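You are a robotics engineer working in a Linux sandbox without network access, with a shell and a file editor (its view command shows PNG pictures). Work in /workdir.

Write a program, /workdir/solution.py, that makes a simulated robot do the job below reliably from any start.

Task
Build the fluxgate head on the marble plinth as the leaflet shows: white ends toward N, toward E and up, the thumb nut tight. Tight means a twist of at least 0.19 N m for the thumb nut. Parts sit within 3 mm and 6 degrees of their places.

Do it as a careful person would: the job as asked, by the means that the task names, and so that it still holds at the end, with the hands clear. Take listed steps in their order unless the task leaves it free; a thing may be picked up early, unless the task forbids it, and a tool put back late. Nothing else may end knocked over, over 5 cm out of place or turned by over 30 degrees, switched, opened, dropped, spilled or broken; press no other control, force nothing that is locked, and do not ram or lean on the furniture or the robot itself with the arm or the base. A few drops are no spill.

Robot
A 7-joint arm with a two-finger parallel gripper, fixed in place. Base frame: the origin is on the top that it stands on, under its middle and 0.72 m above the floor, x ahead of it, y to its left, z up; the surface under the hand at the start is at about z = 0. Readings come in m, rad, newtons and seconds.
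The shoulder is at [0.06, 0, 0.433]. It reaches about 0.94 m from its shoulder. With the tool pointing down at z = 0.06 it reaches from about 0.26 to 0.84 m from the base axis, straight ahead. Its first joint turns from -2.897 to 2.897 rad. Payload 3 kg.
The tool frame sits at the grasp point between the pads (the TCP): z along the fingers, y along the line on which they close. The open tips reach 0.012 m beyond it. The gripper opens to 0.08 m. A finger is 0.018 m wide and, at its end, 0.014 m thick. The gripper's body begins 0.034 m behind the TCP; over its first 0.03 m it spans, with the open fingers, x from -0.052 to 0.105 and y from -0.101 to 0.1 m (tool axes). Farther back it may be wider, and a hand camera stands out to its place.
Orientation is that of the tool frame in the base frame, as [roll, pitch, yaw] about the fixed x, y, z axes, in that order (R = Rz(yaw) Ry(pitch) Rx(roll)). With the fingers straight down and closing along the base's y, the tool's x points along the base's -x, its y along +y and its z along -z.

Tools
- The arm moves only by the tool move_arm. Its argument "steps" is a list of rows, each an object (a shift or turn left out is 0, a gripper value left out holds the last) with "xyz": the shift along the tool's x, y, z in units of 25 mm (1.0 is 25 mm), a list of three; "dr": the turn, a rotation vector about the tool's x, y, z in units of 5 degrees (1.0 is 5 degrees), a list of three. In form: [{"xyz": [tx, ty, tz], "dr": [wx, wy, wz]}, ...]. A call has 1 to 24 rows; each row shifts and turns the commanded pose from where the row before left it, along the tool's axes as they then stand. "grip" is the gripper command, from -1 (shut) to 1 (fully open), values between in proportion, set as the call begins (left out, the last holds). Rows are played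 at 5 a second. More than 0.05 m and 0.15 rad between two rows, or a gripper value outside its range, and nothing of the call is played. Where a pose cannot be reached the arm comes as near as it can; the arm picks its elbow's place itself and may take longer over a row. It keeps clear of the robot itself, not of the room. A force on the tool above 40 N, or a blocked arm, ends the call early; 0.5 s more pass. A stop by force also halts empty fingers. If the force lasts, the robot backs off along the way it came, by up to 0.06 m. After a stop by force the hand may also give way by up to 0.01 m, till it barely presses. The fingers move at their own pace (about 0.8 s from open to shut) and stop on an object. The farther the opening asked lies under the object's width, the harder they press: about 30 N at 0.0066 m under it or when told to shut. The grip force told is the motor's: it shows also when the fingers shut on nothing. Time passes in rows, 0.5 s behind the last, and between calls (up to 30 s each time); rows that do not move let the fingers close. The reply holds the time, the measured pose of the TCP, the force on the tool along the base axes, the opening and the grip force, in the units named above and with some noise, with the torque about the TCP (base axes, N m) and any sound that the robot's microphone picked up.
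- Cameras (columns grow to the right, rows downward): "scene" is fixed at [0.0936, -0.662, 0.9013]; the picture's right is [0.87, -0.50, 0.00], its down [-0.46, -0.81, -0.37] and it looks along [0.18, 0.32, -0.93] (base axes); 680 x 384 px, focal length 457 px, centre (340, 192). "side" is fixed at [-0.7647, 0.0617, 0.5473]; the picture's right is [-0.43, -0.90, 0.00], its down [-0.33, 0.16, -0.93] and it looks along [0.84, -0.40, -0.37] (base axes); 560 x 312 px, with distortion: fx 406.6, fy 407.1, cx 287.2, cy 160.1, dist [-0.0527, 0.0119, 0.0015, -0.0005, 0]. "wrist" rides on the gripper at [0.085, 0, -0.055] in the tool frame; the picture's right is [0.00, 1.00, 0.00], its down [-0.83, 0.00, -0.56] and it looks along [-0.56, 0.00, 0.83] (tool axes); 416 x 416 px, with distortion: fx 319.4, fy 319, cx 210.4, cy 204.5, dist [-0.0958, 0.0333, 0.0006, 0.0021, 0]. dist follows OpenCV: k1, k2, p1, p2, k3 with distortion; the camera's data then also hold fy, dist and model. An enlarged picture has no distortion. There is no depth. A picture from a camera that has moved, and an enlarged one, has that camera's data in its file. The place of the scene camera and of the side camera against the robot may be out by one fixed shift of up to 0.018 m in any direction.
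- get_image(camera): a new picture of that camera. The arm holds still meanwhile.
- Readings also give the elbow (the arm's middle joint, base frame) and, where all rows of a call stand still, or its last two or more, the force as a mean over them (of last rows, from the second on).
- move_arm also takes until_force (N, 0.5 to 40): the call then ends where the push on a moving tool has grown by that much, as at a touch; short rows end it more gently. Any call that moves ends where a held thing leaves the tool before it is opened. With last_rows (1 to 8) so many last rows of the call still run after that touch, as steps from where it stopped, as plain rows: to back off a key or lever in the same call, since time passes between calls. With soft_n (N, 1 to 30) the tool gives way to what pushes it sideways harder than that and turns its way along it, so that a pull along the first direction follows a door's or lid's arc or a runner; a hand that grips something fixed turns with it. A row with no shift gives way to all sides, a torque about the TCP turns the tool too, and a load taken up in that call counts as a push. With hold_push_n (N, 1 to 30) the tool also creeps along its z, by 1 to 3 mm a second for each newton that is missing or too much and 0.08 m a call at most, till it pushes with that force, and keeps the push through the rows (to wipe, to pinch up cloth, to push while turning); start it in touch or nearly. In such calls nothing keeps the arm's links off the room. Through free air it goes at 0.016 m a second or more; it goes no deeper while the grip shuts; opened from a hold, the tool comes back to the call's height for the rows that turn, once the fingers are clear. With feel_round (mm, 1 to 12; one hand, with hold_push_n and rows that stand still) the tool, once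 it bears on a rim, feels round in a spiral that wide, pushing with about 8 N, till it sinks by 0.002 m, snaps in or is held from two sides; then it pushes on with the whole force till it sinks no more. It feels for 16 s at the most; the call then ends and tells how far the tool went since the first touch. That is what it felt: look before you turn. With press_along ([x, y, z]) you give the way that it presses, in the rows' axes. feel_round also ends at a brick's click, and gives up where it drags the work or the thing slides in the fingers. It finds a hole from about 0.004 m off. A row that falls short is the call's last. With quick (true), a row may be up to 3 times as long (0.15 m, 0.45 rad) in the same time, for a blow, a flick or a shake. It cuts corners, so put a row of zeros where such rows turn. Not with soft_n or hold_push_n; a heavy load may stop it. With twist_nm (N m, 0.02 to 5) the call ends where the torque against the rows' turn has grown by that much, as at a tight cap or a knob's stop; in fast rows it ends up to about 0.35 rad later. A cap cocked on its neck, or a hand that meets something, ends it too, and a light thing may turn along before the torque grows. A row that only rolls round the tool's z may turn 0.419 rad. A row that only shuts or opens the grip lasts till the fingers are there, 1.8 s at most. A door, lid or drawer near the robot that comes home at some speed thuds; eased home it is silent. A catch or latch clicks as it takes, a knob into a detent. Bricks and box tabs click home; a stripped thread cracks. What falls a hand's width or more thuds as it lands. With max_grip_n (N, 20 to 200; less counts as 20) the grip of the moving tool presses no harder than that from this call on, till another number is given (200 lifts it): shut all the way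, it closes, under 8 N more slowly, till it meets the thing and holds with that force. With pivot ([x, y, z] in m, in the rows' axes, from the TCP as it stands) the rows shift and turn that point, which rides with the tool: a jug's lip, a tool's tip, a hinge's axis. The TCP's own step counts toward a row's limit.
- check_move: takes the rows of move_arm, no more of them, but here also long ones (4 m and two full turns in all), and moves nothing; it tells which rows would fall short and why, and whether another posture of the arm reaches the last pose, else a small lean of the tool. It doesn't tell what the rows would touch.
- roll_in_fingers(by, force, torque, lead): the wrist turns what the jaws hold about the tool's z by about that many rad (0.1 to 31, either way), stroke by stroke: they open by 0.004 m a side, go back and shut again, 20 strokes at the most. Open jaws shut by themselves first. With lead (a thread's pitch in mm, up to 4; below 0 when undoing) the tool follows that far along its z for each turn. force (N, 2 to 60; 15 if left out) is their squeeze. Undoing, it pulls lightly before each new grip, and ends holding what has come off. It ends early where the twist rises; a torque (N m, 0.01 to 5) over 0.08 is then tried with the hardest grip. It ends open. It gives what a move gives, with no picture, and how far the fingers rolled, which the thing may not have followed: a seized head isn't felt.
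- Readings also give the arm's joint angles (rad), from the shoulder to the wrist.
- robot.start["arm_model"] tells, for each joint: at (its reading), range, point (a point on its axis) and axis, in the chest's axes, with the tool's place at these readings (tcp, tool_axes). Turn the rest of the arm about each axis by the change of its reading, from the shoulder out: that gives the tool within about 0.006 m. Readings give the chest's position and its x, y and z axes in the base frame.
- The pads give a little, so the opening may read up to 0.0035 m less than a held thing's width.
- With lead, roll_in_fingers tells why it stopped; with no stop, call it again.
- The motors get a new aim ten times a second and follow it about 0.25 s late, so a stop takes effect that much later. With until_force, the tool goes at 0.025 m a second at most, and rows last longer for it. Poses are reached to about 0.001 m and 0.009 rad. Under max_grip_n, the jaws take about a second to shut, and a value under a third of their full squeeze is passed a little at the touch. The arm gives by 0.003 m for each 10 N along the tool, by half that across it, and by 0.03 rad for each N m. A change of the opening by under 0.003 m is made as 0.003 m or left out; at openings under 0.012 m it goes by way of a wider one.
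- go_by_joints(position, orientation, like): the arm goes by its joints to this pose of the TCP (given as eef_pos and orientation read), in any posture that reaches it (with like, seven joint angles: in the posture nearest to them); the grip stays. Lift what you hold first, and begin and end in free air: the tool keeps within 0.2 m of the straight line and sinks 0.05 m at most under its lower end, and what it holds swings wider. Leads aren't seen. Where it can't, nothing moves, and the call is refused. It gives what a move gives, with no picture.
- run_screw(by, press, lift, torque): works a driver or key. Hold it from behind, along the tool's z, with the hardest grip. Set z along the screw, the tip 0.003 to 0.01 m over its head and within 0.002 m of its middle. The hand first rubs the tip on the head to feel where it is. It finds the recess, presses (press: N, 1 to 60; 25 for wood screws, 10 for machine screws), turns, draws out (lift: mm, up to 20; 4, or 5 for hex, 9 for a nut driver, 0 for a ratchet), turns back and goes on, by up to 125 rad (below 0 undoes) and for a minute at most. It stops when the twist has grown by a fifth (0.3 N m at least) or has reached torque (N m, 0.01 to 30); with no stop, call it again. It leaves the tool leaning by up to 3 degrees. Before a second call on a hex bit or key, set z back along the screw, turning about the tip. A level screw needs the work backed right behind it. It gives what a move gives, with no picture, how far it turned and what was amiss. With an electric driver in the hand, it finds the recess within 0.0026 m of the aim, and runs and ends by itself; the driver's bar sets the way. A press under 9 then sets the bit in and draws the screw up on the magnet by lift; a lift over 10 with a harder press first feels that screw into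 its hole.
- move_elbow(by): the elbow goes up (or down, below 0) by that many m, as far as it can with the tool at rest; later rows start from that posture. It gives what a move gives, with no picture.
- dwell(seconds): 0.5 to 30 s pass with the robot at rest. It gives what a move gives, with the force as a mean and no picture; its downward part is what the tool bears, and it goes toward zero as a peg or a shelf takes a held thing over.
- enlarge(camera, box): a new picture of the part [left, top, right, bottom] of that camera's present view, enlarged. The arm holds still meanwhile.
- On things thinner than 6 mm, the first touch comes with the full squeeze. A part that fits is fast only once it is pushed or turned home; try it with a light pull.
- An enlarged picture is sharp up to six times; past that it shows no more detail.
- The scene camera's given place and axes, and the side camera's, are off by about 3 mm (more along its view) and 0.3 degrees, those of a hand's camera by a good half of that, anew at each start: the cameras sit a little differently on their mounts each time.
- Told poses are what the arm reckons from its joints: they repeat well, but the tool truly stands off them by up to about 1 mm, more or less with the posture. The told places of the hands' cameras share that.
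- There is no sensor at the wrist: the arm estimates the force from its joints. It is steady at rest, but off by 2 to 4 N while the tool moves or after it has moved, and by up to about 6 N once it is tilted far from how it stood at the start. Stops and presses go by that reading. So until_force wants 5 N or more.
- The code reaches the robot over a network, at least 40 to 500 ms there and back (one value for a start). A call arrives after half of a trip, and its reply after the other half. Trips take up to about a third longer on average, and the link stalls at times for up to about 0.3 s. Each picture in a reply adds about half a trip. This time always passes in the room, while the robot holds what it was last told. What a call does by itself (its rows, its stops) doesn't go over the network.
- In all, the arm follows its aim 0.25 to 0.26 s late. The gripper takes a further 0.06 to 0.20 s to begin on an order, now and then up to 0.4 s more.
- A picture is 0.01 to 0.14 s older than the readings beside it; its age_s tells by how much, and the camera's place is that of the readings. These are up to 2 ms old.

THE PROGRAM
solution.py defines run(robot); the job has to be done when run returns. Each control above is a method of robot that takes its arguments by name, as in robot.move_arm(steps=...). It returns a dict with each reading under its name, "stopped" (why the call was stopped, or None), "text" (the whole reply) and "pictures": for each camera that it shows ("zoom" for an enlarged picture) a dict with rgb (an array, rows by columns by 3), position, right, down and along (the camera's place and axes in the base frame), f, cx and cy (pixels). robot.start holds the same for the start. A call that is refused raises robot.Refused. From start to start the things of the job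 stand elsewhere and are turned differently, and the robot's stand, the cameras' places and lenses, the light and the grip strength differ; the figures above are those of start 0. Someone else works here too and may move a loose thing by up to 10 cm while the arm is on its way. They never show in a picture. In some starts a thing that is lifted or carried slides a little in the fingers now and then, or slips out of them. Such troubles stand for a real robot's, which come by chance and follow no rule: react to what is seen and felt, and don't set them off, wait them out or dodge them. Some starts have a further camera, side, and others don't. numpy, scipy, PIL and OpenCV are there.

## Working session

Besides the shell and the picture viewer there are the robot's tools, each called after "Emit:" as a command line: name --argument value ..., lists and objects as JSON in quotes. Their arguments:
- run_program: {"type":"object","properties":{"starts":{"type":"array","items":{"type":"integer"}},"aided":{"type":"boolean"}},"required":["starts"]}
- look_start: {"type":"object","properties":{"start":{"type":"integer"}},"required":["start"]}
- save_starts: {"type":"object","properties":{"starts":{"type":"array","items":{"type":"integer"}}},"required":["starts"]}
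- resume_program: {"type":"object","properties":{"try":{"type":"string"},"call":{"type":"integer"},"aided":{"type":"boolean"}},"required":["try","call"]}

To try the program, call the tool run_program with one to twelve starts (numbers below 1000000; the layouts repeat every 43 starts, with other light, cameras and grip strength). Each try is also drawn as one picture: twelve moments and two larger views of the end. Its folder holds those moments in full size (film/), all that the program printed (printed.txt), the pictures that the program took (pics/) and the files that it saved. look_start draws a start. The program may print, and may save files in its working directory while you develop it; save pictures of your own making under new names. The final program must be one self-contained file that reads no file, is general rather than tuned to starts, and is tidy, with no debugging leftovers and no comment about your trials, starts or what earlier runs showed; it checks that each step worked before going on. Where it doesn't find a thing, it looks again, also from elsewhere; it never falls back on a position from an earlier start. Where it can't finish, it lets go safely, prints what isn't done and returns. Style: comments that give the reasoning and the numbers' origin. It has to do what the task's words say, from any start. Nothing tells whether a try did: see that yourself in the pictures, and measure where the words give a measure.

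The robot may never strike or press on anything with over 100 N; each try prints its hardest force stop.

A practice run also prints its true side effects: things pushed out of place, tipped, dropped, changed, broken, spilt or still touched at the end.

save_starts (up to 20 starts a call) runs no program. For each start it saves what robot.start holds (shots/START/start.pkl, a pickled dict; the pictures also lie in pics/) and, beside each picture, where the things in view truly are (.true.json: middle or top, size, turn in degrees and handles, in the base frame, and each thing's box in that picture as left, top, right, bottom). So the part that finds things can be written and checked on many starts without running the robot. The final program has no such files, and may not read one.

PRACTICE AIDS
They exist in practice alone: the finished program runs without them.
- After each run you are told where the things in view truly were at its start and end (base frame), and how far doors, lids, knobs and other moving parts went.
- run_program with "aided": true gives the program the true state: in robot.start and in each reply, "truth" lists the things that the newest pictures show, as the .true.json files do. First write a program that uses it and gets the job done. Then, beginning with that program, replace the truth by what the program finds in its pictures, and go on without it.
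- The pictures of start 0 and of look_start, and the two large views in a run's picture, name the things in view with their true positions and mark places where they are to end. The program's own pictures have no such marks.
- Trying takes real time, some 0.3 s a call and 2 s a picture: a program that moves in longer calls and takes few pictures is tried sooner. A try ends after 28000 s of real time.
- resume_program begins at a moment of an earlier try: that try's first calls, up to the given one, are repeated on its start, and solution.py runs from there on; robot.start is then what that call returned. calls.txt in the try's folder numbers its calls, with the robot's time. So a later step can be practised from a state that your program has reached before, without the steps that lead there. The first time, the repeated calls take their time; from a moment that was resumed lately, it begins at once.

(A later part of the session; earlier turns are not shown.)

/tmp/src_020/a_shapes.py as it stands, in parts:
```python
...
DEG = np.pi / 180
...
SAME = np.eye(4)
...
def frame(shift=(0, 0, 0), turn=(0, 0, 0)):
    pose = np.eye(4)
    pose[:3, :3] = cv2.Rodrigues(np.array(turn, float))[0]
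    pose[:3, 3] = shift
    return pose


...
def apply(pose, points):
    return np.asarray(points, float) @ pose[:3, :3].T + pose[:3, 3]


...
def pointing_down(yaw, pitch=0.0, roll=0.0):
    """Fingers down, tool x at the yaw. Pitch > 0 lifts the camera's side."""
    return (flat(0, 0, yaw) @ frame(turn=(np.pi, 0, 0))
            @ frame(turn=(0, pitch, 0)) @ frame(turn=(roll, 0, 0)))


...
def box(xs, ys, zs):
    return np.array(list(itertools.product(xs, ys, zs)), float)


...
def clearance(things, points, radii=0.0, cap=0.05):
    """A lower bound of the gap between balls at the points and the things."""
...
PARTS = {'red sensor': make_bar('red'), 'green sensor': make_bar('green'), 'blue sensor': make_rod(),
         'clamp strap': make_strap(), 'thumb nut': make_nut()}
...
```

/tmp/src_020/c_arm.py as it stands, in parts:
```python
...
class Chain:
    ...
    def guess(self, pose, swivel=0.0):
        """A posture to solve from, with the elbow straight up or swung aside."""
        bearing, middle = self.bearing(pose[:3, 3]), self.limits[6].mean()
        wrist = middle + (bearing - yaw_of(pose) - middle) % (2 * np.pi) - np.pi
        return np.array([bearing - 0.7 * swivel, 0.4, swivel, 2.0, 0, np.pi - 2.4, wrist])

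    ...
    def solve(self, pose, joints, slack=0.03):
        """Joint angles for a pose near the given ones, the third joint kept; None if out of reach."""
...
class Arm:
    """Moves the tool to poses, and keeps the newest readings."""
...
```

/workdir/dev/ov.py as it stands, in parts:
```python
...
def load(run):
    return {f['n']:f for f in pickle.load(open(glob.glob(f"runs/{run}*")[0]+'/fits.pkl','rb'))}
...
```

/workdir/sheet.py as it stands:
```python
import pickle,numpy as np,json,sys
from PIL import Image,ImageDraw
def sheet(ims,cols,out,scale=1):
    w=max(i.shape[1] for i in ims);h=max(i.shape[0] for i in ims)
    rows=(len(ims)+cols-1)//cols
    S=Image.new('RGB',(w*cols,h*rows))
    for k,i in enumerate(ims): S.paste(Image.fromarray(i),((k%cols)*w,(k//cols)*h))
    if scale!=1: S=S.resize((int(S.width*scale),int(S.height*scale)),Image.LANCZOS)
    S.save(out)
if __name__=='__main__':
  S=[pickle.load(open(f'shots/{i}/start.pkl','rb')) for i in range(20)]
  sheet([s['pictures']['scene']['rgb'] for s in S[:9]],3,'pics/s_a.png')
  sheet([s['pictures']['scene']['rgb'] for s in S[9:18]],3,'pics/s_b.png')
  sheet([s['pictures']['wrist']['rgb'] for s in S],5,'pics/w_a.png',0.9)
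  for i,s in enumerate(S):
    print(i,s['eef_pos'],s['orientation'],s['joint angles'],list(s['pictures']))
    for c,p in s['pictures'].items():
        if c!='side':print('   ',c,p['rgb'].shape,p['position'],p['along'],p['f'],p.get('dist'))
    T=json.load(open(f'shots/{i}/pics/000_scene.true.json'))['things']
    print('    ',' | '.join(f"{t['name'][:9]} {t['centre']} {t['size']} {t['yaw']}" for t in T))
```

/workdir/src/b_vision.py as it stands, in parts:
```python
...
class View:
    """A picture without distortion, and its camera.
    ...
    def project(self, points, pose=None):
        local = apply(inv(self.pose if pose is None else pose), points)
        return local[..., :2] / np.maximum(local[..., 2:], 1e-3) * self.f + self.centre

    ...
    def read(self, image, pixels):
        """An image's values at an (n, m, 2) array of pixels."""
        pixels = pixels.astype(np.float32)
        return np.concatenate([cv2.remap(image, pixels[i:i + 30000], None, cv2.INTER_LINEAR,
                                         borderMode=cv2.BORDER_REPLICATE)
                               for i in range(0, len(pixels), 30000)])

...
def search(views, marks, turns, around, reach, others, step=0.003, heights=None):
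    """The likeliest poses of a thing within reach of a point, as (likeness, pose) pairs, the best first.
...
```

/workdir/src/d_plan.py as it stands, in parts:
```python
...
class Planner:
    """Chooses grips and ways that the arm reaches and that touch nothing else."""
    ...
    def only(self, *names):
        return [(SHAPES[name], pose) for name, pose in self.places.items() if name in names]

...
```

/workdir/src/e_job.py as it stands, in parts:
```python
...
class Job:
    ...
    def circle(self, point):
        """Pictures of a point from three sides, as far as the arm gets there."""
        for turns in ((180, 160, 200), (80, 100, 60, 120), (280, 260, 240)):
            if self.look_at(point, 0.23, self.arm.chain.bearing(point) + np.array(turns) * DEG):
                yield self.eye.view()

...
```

```bash
cd /workdir; ls runs | tail -15; ls runs/021* | head -30; cat dev/slips.py; cat dev/t_lying.py; cat dev/ov.py
```

```text
020_start18
020_start19
020_start3
020_start50
020_start56
020_start6
020_start9
021_start43
021_start44
021_start48
021_start49
021_start51
021_start54
021_start57
021_start61
runs/021_start43:
calls.txt
film
film.png
fits.pkl
pics
printed.txt
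solution.py
trace.txt

runs/021_start44:
calls.txt
film
film.png
fits.pkl
pics
printed.txt
solution.py
trace.txt

runs/021_start48:
calls.txt
film
film.png
fits.pkl
pics
printed.txt
solution.py
trace.txt

import glob,re,sys,numpy as np
for f in sorted(sum((glob.glob(f'runs/{a}*/trace.txt') for a in sys.argv[1:]),[])):
    out=[];seq=[];name=None;t0=0;z0=0
    def close():
        global seq
        if len(seq)>1:
            d=seq[-1][0]-seq[0][0]; k=2 if name in('blue','thumb') else 1; a=np.degrees(np.linalg.norm(seq[-1][k]-seq[0][k]))
            if np.linalg.norm(d)>2 or a>2.5: out.append(f'{name} slid {d.round(0).tolist()} {a:.0f}deg')
        seq=[]
    for l in open(f):
        if l.startswith('choose'): close(); name=l.split()[1]
        if l.startswith('sight_load'): seq.append([np.array(eval(x)) for x in re.findall(r'\[.*?\]',l)])
        m=re.search(r't=([\d.]+) (\[.*?\])',l)
        if m:
            t=float(m[1]); p=eval(m[2])
            if l.startswith('open_to 0.000'): t0=t; p0=np.array(p); force=l.split()[2]
        if 'left the tool' in l and l.startswith('!!'): out.append(f'{name} OUT {t-t0:.0f}s+ dz{p[2]-p0[2]:.0f} {l.split()[1]} {force}')
    close(); print(f.split('/')[1],' | '.join(out))
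exec(open('dev/t_plan.py').read().split("if __name__=='__main__':\n  for i in map")[0].replace("exec(open('dev/t_find.py').read().split(\"if __name__\")[0]","exec(open('dev/t_find.py').read().split(\"if __name__\")[0]"))
rng=np.random.default_rng(1)
for i in (0,3,6,9,12,18):
    arm,pl,P=setup(i); n='blue sensor'
    for k in ('red sensor','green sensor'): pl[k]=pl['plinth']@SEATS[k]
    line=str(i)
    for _ in range(4):
        while 1:
            p=flat(*(pl['block'][:2,3]+rng.uniform(-.08,.08,2)),rng.uniform(0,6.3))@LIES[n][1]
            if clearance(P.things(n,'table'),apply(p,PARTS[n].skin))>0.002: break
        pl[n]=p; t0=time.time(); g=P.choose(n)
        line+=' | NONE' if g is None else f' | {"ok" if P.seatings(Load(n,g.width,g.held)) else "RE"} c{g.cost:.1f} p{np.degrees(np.arcsin(g.tool[2,0])):.0f}'
        if g is not None and not P.seatings(Load(n,g.width,g.held)):
            del pl[n]; arm.pose=P.lift(g.tool)[-1]; T=P.layby(Load(n,g.width,g.held)); pl[n]=T@g.held; g2=P.choose(n)
            line+=f' -> z{pl[n][2,2]:.1f} c{g2.cost:.1f} {bool(P.seatings(Load(n,g2.width,g2.held)))}'
        line+=f' {time.time()-t0:.0f}s'
    print(line,flush=True)
"""overlay recorded fits: python dev/ov.py RUN n n n"""
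import sys,pickle,glob,time; sys.path[:0]=['dev','.']
exec(''.join(open(f).read() for f in sorted(glob.glob('src/*.py'))))
import sheet
def load(run):
    return {f['n']:f for f in pickle.load(open(glob.glob(f"runs/{run}*")[0]+'/fits.pkl','rb'))}
def unpack(f):
    views=[]
    for pic,pose,hand in f['views']:
        v=View(pic,hand=[(hand_shape(o),p) for p,o in hand]); v.pose=pose; v.rgb=pic['rgb']; views.append(v)
    return views,SHAPES[f['name']],[(SHAPES[n],p) for n,p in f['others']]
def draw(v,shape,pose,others,k=1.5):
    im=cv2.resize(v.rgb,None,fx=k,fy=k,interpolation=cv2.INTER_CUBIC)
    pts,px,ac,st=outline(v,shape,pose,others)
    if len(pts):
        grain=norm(apply(pose,shape.middle)-v.eye)/v.f/MM
        off,cl=find_edges(v,px,ac,st,max(3,round(.8/grain)))
        for p,o,c in zip(px,off,cl):
            col=(255,0,255) if c==0 else (0,255,0) if abs(o*grain)<max(.4,grain) else (255,255,0)
            cv2.circle(im,tuple(np.round(((p+.5)*k-.5)*8).astype(int)),8,col,-1,cv2.LINE_AA,3)
    return im
if __name__=='__main__':
    F=load(sys.argv[1]); ims=[]
    for a in sys.argv[2:]:
        n,*sel=a.split(':'); f=F[int(n)]; views,shape,others=unpack(f)
        for j,v in enumerate(views):
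            if not sel or str(j) in sel: ims.append(draw(v,shape,f['result'][0],others))
    sheet.sheet(ims,min(3,len(ims)),'pics/v.png')
```

```bash
cd /workdir; for s in 44 49 51 54 61; do echo "== $s"; grep -n -E "^(DROP|!!|examine|choose .*NONE|install|match)" runs/021_start$s/trace.txt | tail -22 | head -14 | cut -c1-150; done; head -5 runs/021_start44/calls.txt; tail -2 runs/021_start44/calls.txt; cat dev/t_plan.py
```

```text
== 44
886:!! pick: the hand cannot get at the thumb nut
945:match thumb nut [813.0, 85.4, 13.1] yaw -177.0 tilt 2.6
946:examine === thumb nut True real 1095s
948:choose thumb nut NONE
949:!! pick: the hand cannot get at the thumb nut
1008:match thumb nut [813.3, 85.6, 13.1] yaw -177.0 tilt 2.0
1009:examine === thumb nut True real 1133s
1011:choose thumb nut NONE
1012:!! pick: the hand cannot get at the thumb nut
1071:match thumb nut [813.3, 85.5, 12.8] yaw -177.0 tilt 1.5
1072:examine === thumb nut True real 1167s
1074:choose thumb nut NONE
1075:!! pick: the hand cannot get at the thumb nut
1134:match thumb nut [813.7, 85.7, 13.1] yaw -177.3 tilt 2.2
== 49
460:!! pick: the hand cannot get at the blue sensor
486:match blue sensor [610.9, 138.1, 8.5] yaw -103.3 tilt 90.0
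487:examine === blue sensor True real 879s
489:choose blue sensor NONE
490:!! pick: the hand cannot get at the blue sensor
516:match blue sensor [611.0, 137.9, 8.5] yaw -102.6 tilt 89.9
517:examine === blue sensor True real 932s
519:choose blue sensor NONE
520:!! pick: the hand cannot get at the blue sensor
546:match blue sensor [611.0, 138.0, 8.6] yaw 76.1 tilt 89.8
547:examine === blue sensor True real 988s
549:choose blue sensor NONE
550:!! pick: the hand cannot get at the blue sensor
576:match blue sensor [610.8, 137.9, 8.7] yaw -104.9 tilt 89.9
== 51
1166:!! pick: the hand cannot get at the thumb nut
1222:match thumb nut [83.5, 507.3, 3.2] yaw 0.7 tilt 37.0
1223:examine === thumb nut True real 1472s
1225:choose thumb nut NONE
1226:!! pick: the hand cannot get at the thumb nut
1282:match thumb nut None
1283:examine === thumb nut False real 1502s
1335:match thumb nut [83.6, 506.1, 5.0] yaw -2.1 tilt 36.4
1336:examine === thumb nut True real 1528s
1338:choose thumb nut NONE
1339:!! pick: the hand cannot get at the thumb nut
1395:match thumb nut [42.2, 547.3, 70.7] yaw 0.6 tilt 14.7
1396:examine === thumb nut True real 1559s
1398:choose thumb nut NONE
== 54
33:match red sensor [498.7, -37.2, 7.9] yaw -171.5 tilt 0.0
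40:match red sensor [498.8, -37.3, 7.9] yaw -171.5 tilt 0.0
45:!! pick: the hand did not get through: stopped in row 1: the held thing left the tool; the commanded pose is now the measured one
83:match red sensor [498.5, -36.8, 8.0] yaw -168.2 tilt 1.8
84:examine === red sensor True real 122s
94:match red sensor [498.7, -36.7, 7.8] yaw -168.2 tilt 1.8
109:DROP red sensor look at [569. 142. 120.]
144:match red sensor [569.4, 143.2, 55.2] yaw 7.4 tilt 33.1
145:examine === red sensor True real 213s
155:match red sensor [569.4, 143.2, 55.1] yaw 7.4 tilt 33.1
164:!! set_aside: there is no place to lay the red sensor down
166:!! set_aside: there is no place to lay the red sensor down
168:!! set_aside: there is no place to lay the red sensor down
170:!! set_aside: there is no place to lay the red sensor down
== 61
440:!! pick: the hand cannot get at the green sensor
475:match green sensor [387.4, 288.8, 8.5] yaw -164.7 tilt 0.6
476:examine === green sensor True real 638s
478:choose green sensor NONE
479:!! pick: the hand cannot get at the green sensor
514:match green sensor [387.5, 288.6, 8.1] yaw -164.9 tilt 1.6
515:examine === green sensor True real 693s
517:choose green sensor NONE
518:!! pick: the hand cannot get at the green sensor
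553:match green sensor [387.6, 288.6, 8.0] yaw -164.9 tilt 0.2
554:examine === green sensor True real 741s
556:choose green sensor NONE
557:!! pick: the hand cannot get at the green sensor
592:match green sensor [387.6, 288.6, 8.3] yaw -164.8 tilt 0.2
1 2.4 s go_by_joints
2 4.3 s go_by_joints
3 4.4 s get_image
4 9.7 s go_by_joints
5 11.9 s go_by_joints
500 929.8 s dwell
501 931.0 s move_arm
exec(open('dev/t_find.py').read().split("if __name__")[0]+open('src/c_arm.py').read()+open('src/d_plan.py').read())
class R: pass
def setup(i):
    s=pickle.load(open(f'shots/{i}/start.pkl','rb')); T=truth(i); r=R(); r.start=s; arm=Arm(r)
    if 'leaflet' not in T: T['leaflet']=search([View(s['pictures']['scene'])],LEAFLET.marks,headings(all_round(120)),T['marble plinth'][:3,3],0.5,[(STAND,np.eye(4))],0.008)[0][1]
    pl={'table':np.eye(4),'stand':np.eye(4),'plinth':T['marble plinth'],'leaflet':T['leaflet'],'wall':T['leaflet'],'block':T['block'],'rest':raised(T['clamp strap'],-.014)@frame((.002,0,0)),'blue sensor':raised(T['block'],.005)}
    for n in PARTS:
        if n in T: pl[n]=T[n]
    return arm,pl,Planner(arm,pl)
if __name__=='__main__':
  for i in map(int,sys.argv[1:] or range(20)):
    arm,pl,P=setup(i); line=f'{i:2d}'
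    for n in PARTS:
        t0=time.time(); g=P.choose(n); ok=g and P.seatings(Load(n,g.width,g.held))
        if g is not None and g.cost==0 and ok: pass
        elif g is None: line+=f' | {n[:3]} NONE'
        else:
            z=g.tool[:3,2]; h=g.held
            line+=f' | {n[:3]} {"ok" if ok else "RE"} c{g.cost:.1f} p{np.degrees(np.arcsin(g.tool[2,0])):.0f} r{np.degrees(np.arcsin(g.tool[2,1])):.0f} x{inv(h)[0,3]*1e3:.0f} k{((yaw_of(g.tool@h)-yaw_of(pl[n]))/DEG+180)%360-180:.0f} g{clearance(P.things(n,"table"),apply(g.tool,HAND_SKIN))*1e3:.0f}'
        line+=f' {time.time()-t0:.0f}s'
        pl[n]=pl['plinth']@SEATS[n]
    print(line,flush=True)
```

Emit:
save_starts --starts '[44,49,51,54,61]'

```text
shots/44: start.pkl, pics/000_scene.true.json, pics/000_wrist.true.json, pics/000_side.true.json
shots/49: start.pkl, pics/000_scene.true.json, pics/000_wrist.true.json, pics/000_side.true.json
shots/51: start.pkl, pics/000_scene.true.json, pics/000_wrist.true.json, pics/000_side.true.json
shots/54: start.pkl, pics/000_scene.true.json, pics/000_wrist.true.json, pics/000_side.true.json
shots/61: start.pkl, pics/000_scene.true.json, pics/000_wrist.true.json, pics/000_side.true.json
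```

```bash
cd /workdir; for s in 44 49 51 54 61; do echo "== $s"; grep -n -E "^(DROP|!!)" runs/021_start$s/trace.txt | grep -v "cannot get" | cut -c1-130 | tail -7;  n=$(grep -n -m1 -E "cannot get at|no place to lay" runs/021_start$s/trace.txt | cut -d: -f1); head -$n runs/021_start$s/trace.txt | grep -E "t=[0-9]" | tail -1 | cut -c1-200; done; cat runs/021_start44/printed.txt | tail -5
```

```text
== 44
40:!! pick: the red sensor has moved
101:DROP red sensor way at [558. 232. 161.]
205:DROP green sensor look at [643.  70. 138.]
304:DROP blue sensor way at [672. 243. 160.]
391:DROP clamp strap way at [769. 223. 160.]
506:DROP thumb nut lift at [806. 120.  90.]
1203:!! install: the thumb nut could not be put in
swing dq 0.01 q [0.1, 1.1, -0.0, 1.1, 0.0, 1.0, -1.8] t=612.7 [824.4, 42.3, 160.1] yaw -73.6 tilt 0.1 F=[-0.9, 0.8, -0.1] w=0.0792 
== 49
47:DROP red sensor over at [463. -50. 190.]
182:DROP green sensor look at [467. -43. 139.]
279:DROP blue sensor way at [582.  76. 160.]
612:!! install: the blue sensor could not be put in
swing dq 0.02 q [0.1, 0.6, 0.0, 2.0, -0.0, 0.6, -1.8] t=378.1 [662.6, 83.7, 159.8] yaw -68.3 tilt 0.2 F=[2.0, 0.2, 2.8] w=0.0796 
== 51
344:!! swing: the arm did not get there: it found no way there; nothing moved
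345:!! find: the blue sensor is nowhere to be seen
457:!! swing: the arm did not get there: it found no way there; nothing moved
458:!! find: the blue sensor is nowhere to be seen
575:DROP clamp strap lift at [361. 564. 102.]
692:DROP thumb nut over at [164. 381. 190.]
1514:!! install: the thumb nut could not be put in
swing dq 0.01 q [1.2, 0.2, 0.0, 2.7, 0.0, 0.2, -1.9] t=877.7 [207.5, 376.0, 165.6] yaw -5.4 tilt 0.3 F=[-3.3, 2.4, 2.2] w=0.08 
== 54
174:!! set_aside: there is no place to lay the red sensor down
176:!! set_aside: there is no place to lay the red sensor down
178:!! set_aside: there is no place to lay the red sensor down
180:!! set_aside: there is no place to lay the red sensor down
182:!! set_aside: there is no place to lay the red sensor down
184:!! install: the red sensor could not be put in
186:!! set_aside: there is no place to lay the red sensor down
play err [0.2, -0.1, -0.1] t=197.0 [570.2, 138.4, 138.6] yaw -172.5 tilt 8.1 F=[-0.2, 0.7, -0.6] w=0.013 
== 61
40:!! pick: the hand did not get through: stopped in row 4: the held thing left the tool; the commanded pose is now the measured o
104:DROP red sensor over at [508.  77. 190.]
205:!! swing: the arm did not get there: the held thing left the tool; the commanded pose is now the measured one
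637:!! install: the green sensor could not be put in
swing dq 0.04 q [0.6, 0.3, 0.0, 2.6, -0.0, 0.3, -1.8] t=260.8 [420.1, 260.9, 159.7] yaw -38.4 tilt 0.1 F=[-1.1, -0.4, 1.2] w=0.08 
examine === thumb nut True real 1240s
Once more: the hand cannot get at the thumb nut.
Stopped: the thumb nut could not be put in.
Not done: thumb nut.
real 1247s
```

```bash
cd /workdir; cp -r src /tmp/src_021; cat > dev/scn.py <<'E'
"""recorded trouble scenes: scene(start) -> arm, places, planner, name"""
import sys,pickle,glob,time,re; sys.path[:0]=['dev','.']
exec(''.join(open(f).read() for f in sorted(glob.glob('src/*.py'))))
class R: pass
def scene(s, run='021'):
    r=R(); r.start=pickle.load(open(f'shots/{s}/start.pkl','rb')); arm=Arm(r)
    F={f['n']:f for f in pickle.load(open(f'runs/{run}_start{s}/fits.pkl','rb'))}
    L=open(f'runs/{run}_start{s}/trace.txt').read().split('\n')
    k=next(i for i,l in enumerate(L) if 'cannot get at' in l or 'no place to lay' in l)
    m=[l for l in L[:k] if l.startswith('match') and 'None' not in l][-1]
    pos=np.array(eval(re.search(r'\[.*?\]',m)[0]))/1e3
    n=max(int(re.search(r'#(\d+)',l)[1]) for l in L[:k] if 'fit#' in l)
    f=next(F[i] for i in range(n,0,-1) if norm(F[i]['result'][0][:3,3]-pos)<2e-4)
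    pl={'table':SAME,**{a:b for a,b in f['others']}}; pl['wall']=pl['leaflet']; pl[f['name']]=f['result'][0]
    t=[l for l in L[:k] if re.search(r't=[\d.]+ \[',l)][-1]; m=re.search(r't=[\d.]+ (\[.*?\]) yaw ([-\d.]+)',t)
    arm.pose=frame(np.array(eval(m[1]))/1e3)@pointing_down(float(m[2])*DEG); arm.joints=arm.chain.solve(arm.pose,arm.chain.guess(arm.pose),-1)
    return arm,pl,Planner(arm,pl),f['name']
if __name__=='__main__':
    for s in (44,49,51,54,61):
        arm,pl,P,n=scene(s); I=inv(pl['leaflet'])
        print(s,n,list(pl)); T=I@pl[n]; print('  part in leaflet',(T[:3,3]*1e3).round(),'x',T[:3,0].round(2),'z',T[:3,2].round(2),'block',(apply(I,pl['block'][:3,3])*1e3).round(), 'gap',{k:round(clearance(P.only(k),apply(pl[n],PARTS[n].skin))*1e3) for k in pl if k!=n})
E
python dev/scn.py; python - <<'E'
import json
for s in (49,61):
    print([ (t.get('name'), t) for t in json.load(open(f'/workdir/shots/{s}/pics/000_scene.true.json')) if 'leaf' in str(t.get('name'))] if isinstance(json.load(open(f'/workdir/shots/{s}/pics/000_scene.true.json')),list) else str(json.load(open(f'/workdir/shots/{s}/pics/000_scene.true.json')))[:1500])
E
```

```text
44 thumb nut ['table', 'stand', 'plinth', 'leaflet', 'block', 'rest', 'red sensor', 'green sensor', 'blue sensor', 'clamp strap', 'wall', 'thumb nut']
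  part in leaflet [ 141. -393.   13.] x [-1.    0.07  0.01] z [-0.01 -0.01 -1.  ] block [  21. -198.   -0.] gap {'table': 0, 'stand': 50, 'plinth': 50, 'leaflet': 50, 'block': 50, 'rest': 50, 'red sensor': 50, 'green sensor': 50, 'blue sensor': 50, 'clamp strap': 50, 'wall': 50}
49 blue sensor ['table', 'stand', 'plinth', 'leaflet', 'block', 'clamp strap', 'rest', 'thumb nut', 'red sensor', 'green sensor', 'wall', 'blue sensor']
  part in leaflet [ 127. -111.    9.] x [ 0.03  0.13 -0.99] z [ 0.98 -0.21  0.  ] block [ 120. -152.   -0.] gap {'table': 1, 'stand': 50, 'plinth': 50, 'leaflet': 9, 'block': 12, 'clamp strap': 50, 'rest': 50, 'thumb nut': 50, 'red sensor': 50, 'green sensor': 50, 'wall': 50}
51 thumb nut ['table', 'stand', 'plinth', 'leaflet', 'block', 'rest', 'red sensor', 'green sensor', 'blue sensor', 'clamp strap', 'wall', 'thumb nut']
  part in leaflet [  12. -106.    3.] x [-0.81  0.57  0.16] z [-0.13 -0.44  0.89] block [  87. -304.   -1.] gap {'table': 0, 'stand': 50, 'plinth': 50, 'leaflet': 4, 'block': 50, 'rest': 50, 'red sensor': 50, 'green sensor': 50, 'blue sensor': 50, 'clamp strap': 50, 'wall': 50}
54 red sensor ['table', 'stand', 'plinth', 'leaflet', 'green sensor', 'clamp strap', 'rest', 'thumb nut', 'blue sensor', 'wall', 'red sensor']
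{'time_s': 0.0, 'things': [{'name': 'marble plinth', 'centre': [0.467, -0.044, 0.05], 'size': [0.156, 0.156, 0.099], 'yaw': 1.0, 'tilt': 0, 'foot_top_z': [0.0, 0.099], 'box': [276, 142, 370, 235]}, {'name': 'fluxgate sensor', 'centre': [0.33, -0.184, 0.008], 'size': [0.096, 0.016, 0.016], 'yaw': 151.0, 'tilt': 0, 'foot_top_z': [0.0, 0.016], 'box': [253, 264, 301, 282]}, {'name': 'fluxgate sensor', 'centre': [0.275, -0.03, 0.008], 'size': [0.096, 0.016, 0.016], 'yaw': 43.0, 'tilt': 0, 'foot_top_z': [0.0, 0.016], 'box': [216, 188, 249, 231]}, {'name': 'fluxgate sensor', 'centre': [0.603, 0.097, 0.043], 'size': [0.016, 0.016, 0.076], 'yaw': 7.0, 'tilt': 0, 'foot_top_z': [0.005, 0.081], 'box': [361, 96, 370, 116]}, {'name': 'clamp strap', 'centre': [0.659, -0.161, 0.019], 'size': [0.122, 0.03, 0.009], 'yaw': 67.0, 'tilt': 0, 'foot_top_z': [0.014, 0.023], 'box': [420, 187, 436, 245]}, {'name': 'thumb nut', 'centre': [0.586, 0.029, 0.007], 'size': [0.026, 0.026, 0.013], 'yaw': -36.0, 'tilt': 0, 'foot_top_z': [0.0, 0.013], 'box': [360, 137, 372, 150]}, {'name': 'leaflet', 'centre': [0.486, 0.246, 0.133], 'size': [0.42, 0.193, 0.265], 'yaw': -1.0, 'tilt': 0, 'foot_top_z': [0.0, 0.265], 'box': [157, 0, 396, 132]}, {'name': 'sensor block', 'centre': [0.603, 0.097, 0.01], 'size': [0.044, 0.044, 0.02], 'yaw': 7.0, 'tilt': 0, 'foot_top_z': [0.0, 0.02], 'box': [354, 103, 374, 125]}, {'name': 'strap rest', 'centre': [0.658, -0.163, 0.007], 'size': [0.076, 0.04, 0.014], 'yaw': 67.0, 'tilt': 
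{'time_s': 0.0, 'things': [{'name': 'marble plinth', 'centre': [0.533, 0.069, 0.05], 'size': [0.156, 0.156, 0.099], 'yaw': 3.0, 'tilt': 0, 'foot_top_z': [0.0, 0.099], 'box': [255, 156, 340, 239]}, {'name': 'fluxgate sensor', 'centre': [0.368, 0.124, 0.008], 'size': [0.096, 0.016, 0.016], 'yaw': -94.0, 'tilt': 0, 'foot_top_z': [0.0, 0.016], 'box': [345, 158, 372, 189]}, {'name': 'fluxgate sensor', 'centre': [0.461, 0.237, 0.008], 'size': [0.096, 0.016, 0.016], 'yaw': -143.0, 'tilt': 0, 'foot_top_z': [0.0, 0.016], 'box': [355, 208, 368, 246]}, {'name': 'fluxgate sensor', 'centre': [0.644, 0.224, 0.043], 'size': [0.016, 0.016, 0.076], 'yaw': -21.0, 'tilt': 0, 'foot_top_z': [0.005, 0.081], 'box': [300, 264, 308, 273]}, {'name': 'clamp strap', 'centre': [0.753, 0.236, 0.019], 'size': [0.122, 0.03, 0.009], 'yaw': 77.0, 'tilt': 0, 'foot_top_z': [0.014, 0.023], 'box': [262, 281, 290, 326]}, {'name': 'thumb nut', 'centre': [0.26, 0.11, 0.007], 'size': [0.026, 0.026, 0.013], 'yaw': -177.0, 'tilt': 0, 'foot_top_z': [0.0, 0.013], 'box': [379, 140, 389, 149]}, {'name': 'sensor block', 'centre': [0.644, 0.224, 0.01], 'size': [0.044, 0.044, 0.02], 'yaw': -21.0, 'tilt': 0, 'foot_top_z': [0.0, 0.02], 'box': [296, 261, 314, 280]}]}Traceback (most recent call last):
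  File "/workdir/dev/scn.py", line 21, in <module>
    print(s,n,list(pl)); T=I@pl[n]; print('  part in leaflet',(T[:3,3]*1e3).round(),'x',T[:3,0].round(2),'z',T[:3,2].round(2),'block',(apply(I,pl['block'][:3,3])*1e3).round(), 'gap',{k:round(clearance(P.only(k),apply(pl[n],PARTS[n].skin))*1e3) for k in pl if k!=n})
                                                                                                                                               ~~^^^^^^^^^
KeyError: 'block'
```

```bash
cd /workdir; sed -i "s/'block',(apply(I,pl\['block'\]\[:3,3\])\*1e3).round(), //" dev/scn.py; python dev/scn.py | tail -4; cat > /tmp/v.py <<'E'
exec(open('dev/scn.py').read().split("if __name__")[0])
import sheet
ims=[]
for s in (51,61,49):
    arm,pl,P,n=scene(s)
    F=pickle.load(open(f'runs/021_start{s}/fits.pkl','rb'))
    f=next(f for f in F if f['name']==n and np.allclose(f['result'][0],pl[n]))
    for pic,pose,hand in f['views'][:3]:
        v=View(pic); v.pose=pose; c=v.project(apply(pl[n],PARTS[n].middle)); r=60 if s==51 else 100
        k=200/r; M=np.array([[k,0,200-k*c[0]],[0,k,200-k*c[1]]]); im=cv2.warpAffine(pic['rgb'],M,(400,400),flags=cv2.INTER_CUBIC)
        for p in v.project(apply(pl['leaflet'],box(np.arange(-.21,.21,.01),(-.097,),(0,)))): cv2.circle(im,tuple((M@np.r_[p,1]).astype(int)),2,(255,0,255),-1)
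        ims.append(im)
sheet.sheet(ims,3,'pics/v.png')
E
python /tmp/v.py
```

```text
54 red sensor ['table', 'stand', 'plinth', 'leaflet', 'green sensor', 'clamp strap', 'rest', 'thumb nut', 'blue sensor', 'wall', 'red sensor']
  part in leaflet [  45. -235.   54.] x [ 0.99  0.12 -0.  ] z [-0.06  0.54  0.84] gap {'table': 44, 'stand': 50, 'plinth': 0, 'leaflet': 50, 'green sensor': 50, 'clamp strap': 50, 'rest': 50, 'thumb nut': 50, 'blue sensor': 50, 'wall': 50}
61 green sensor ['table', 'stand', 'plinth', 'leaflet', 'blue sensor', 'block', 'clamp strap', 'rest', 'thumb nut', 'red sensor', 'wall', 'green sensor']
  part in leaflet [  74. -123.    8.] x [-0.97 -0.24  0.  ] z [ 0.01 -0.03  1.  ] gap {'table': 0, 'stand': 50, 'plinth': 50, 'leaflet': 6, 'blue sensor': 50, 'block': 50, 'clamp strap': 50, 'rest': 50, 'thumb nut': 50, 'red sensor': 50, 'wall': 50}
```

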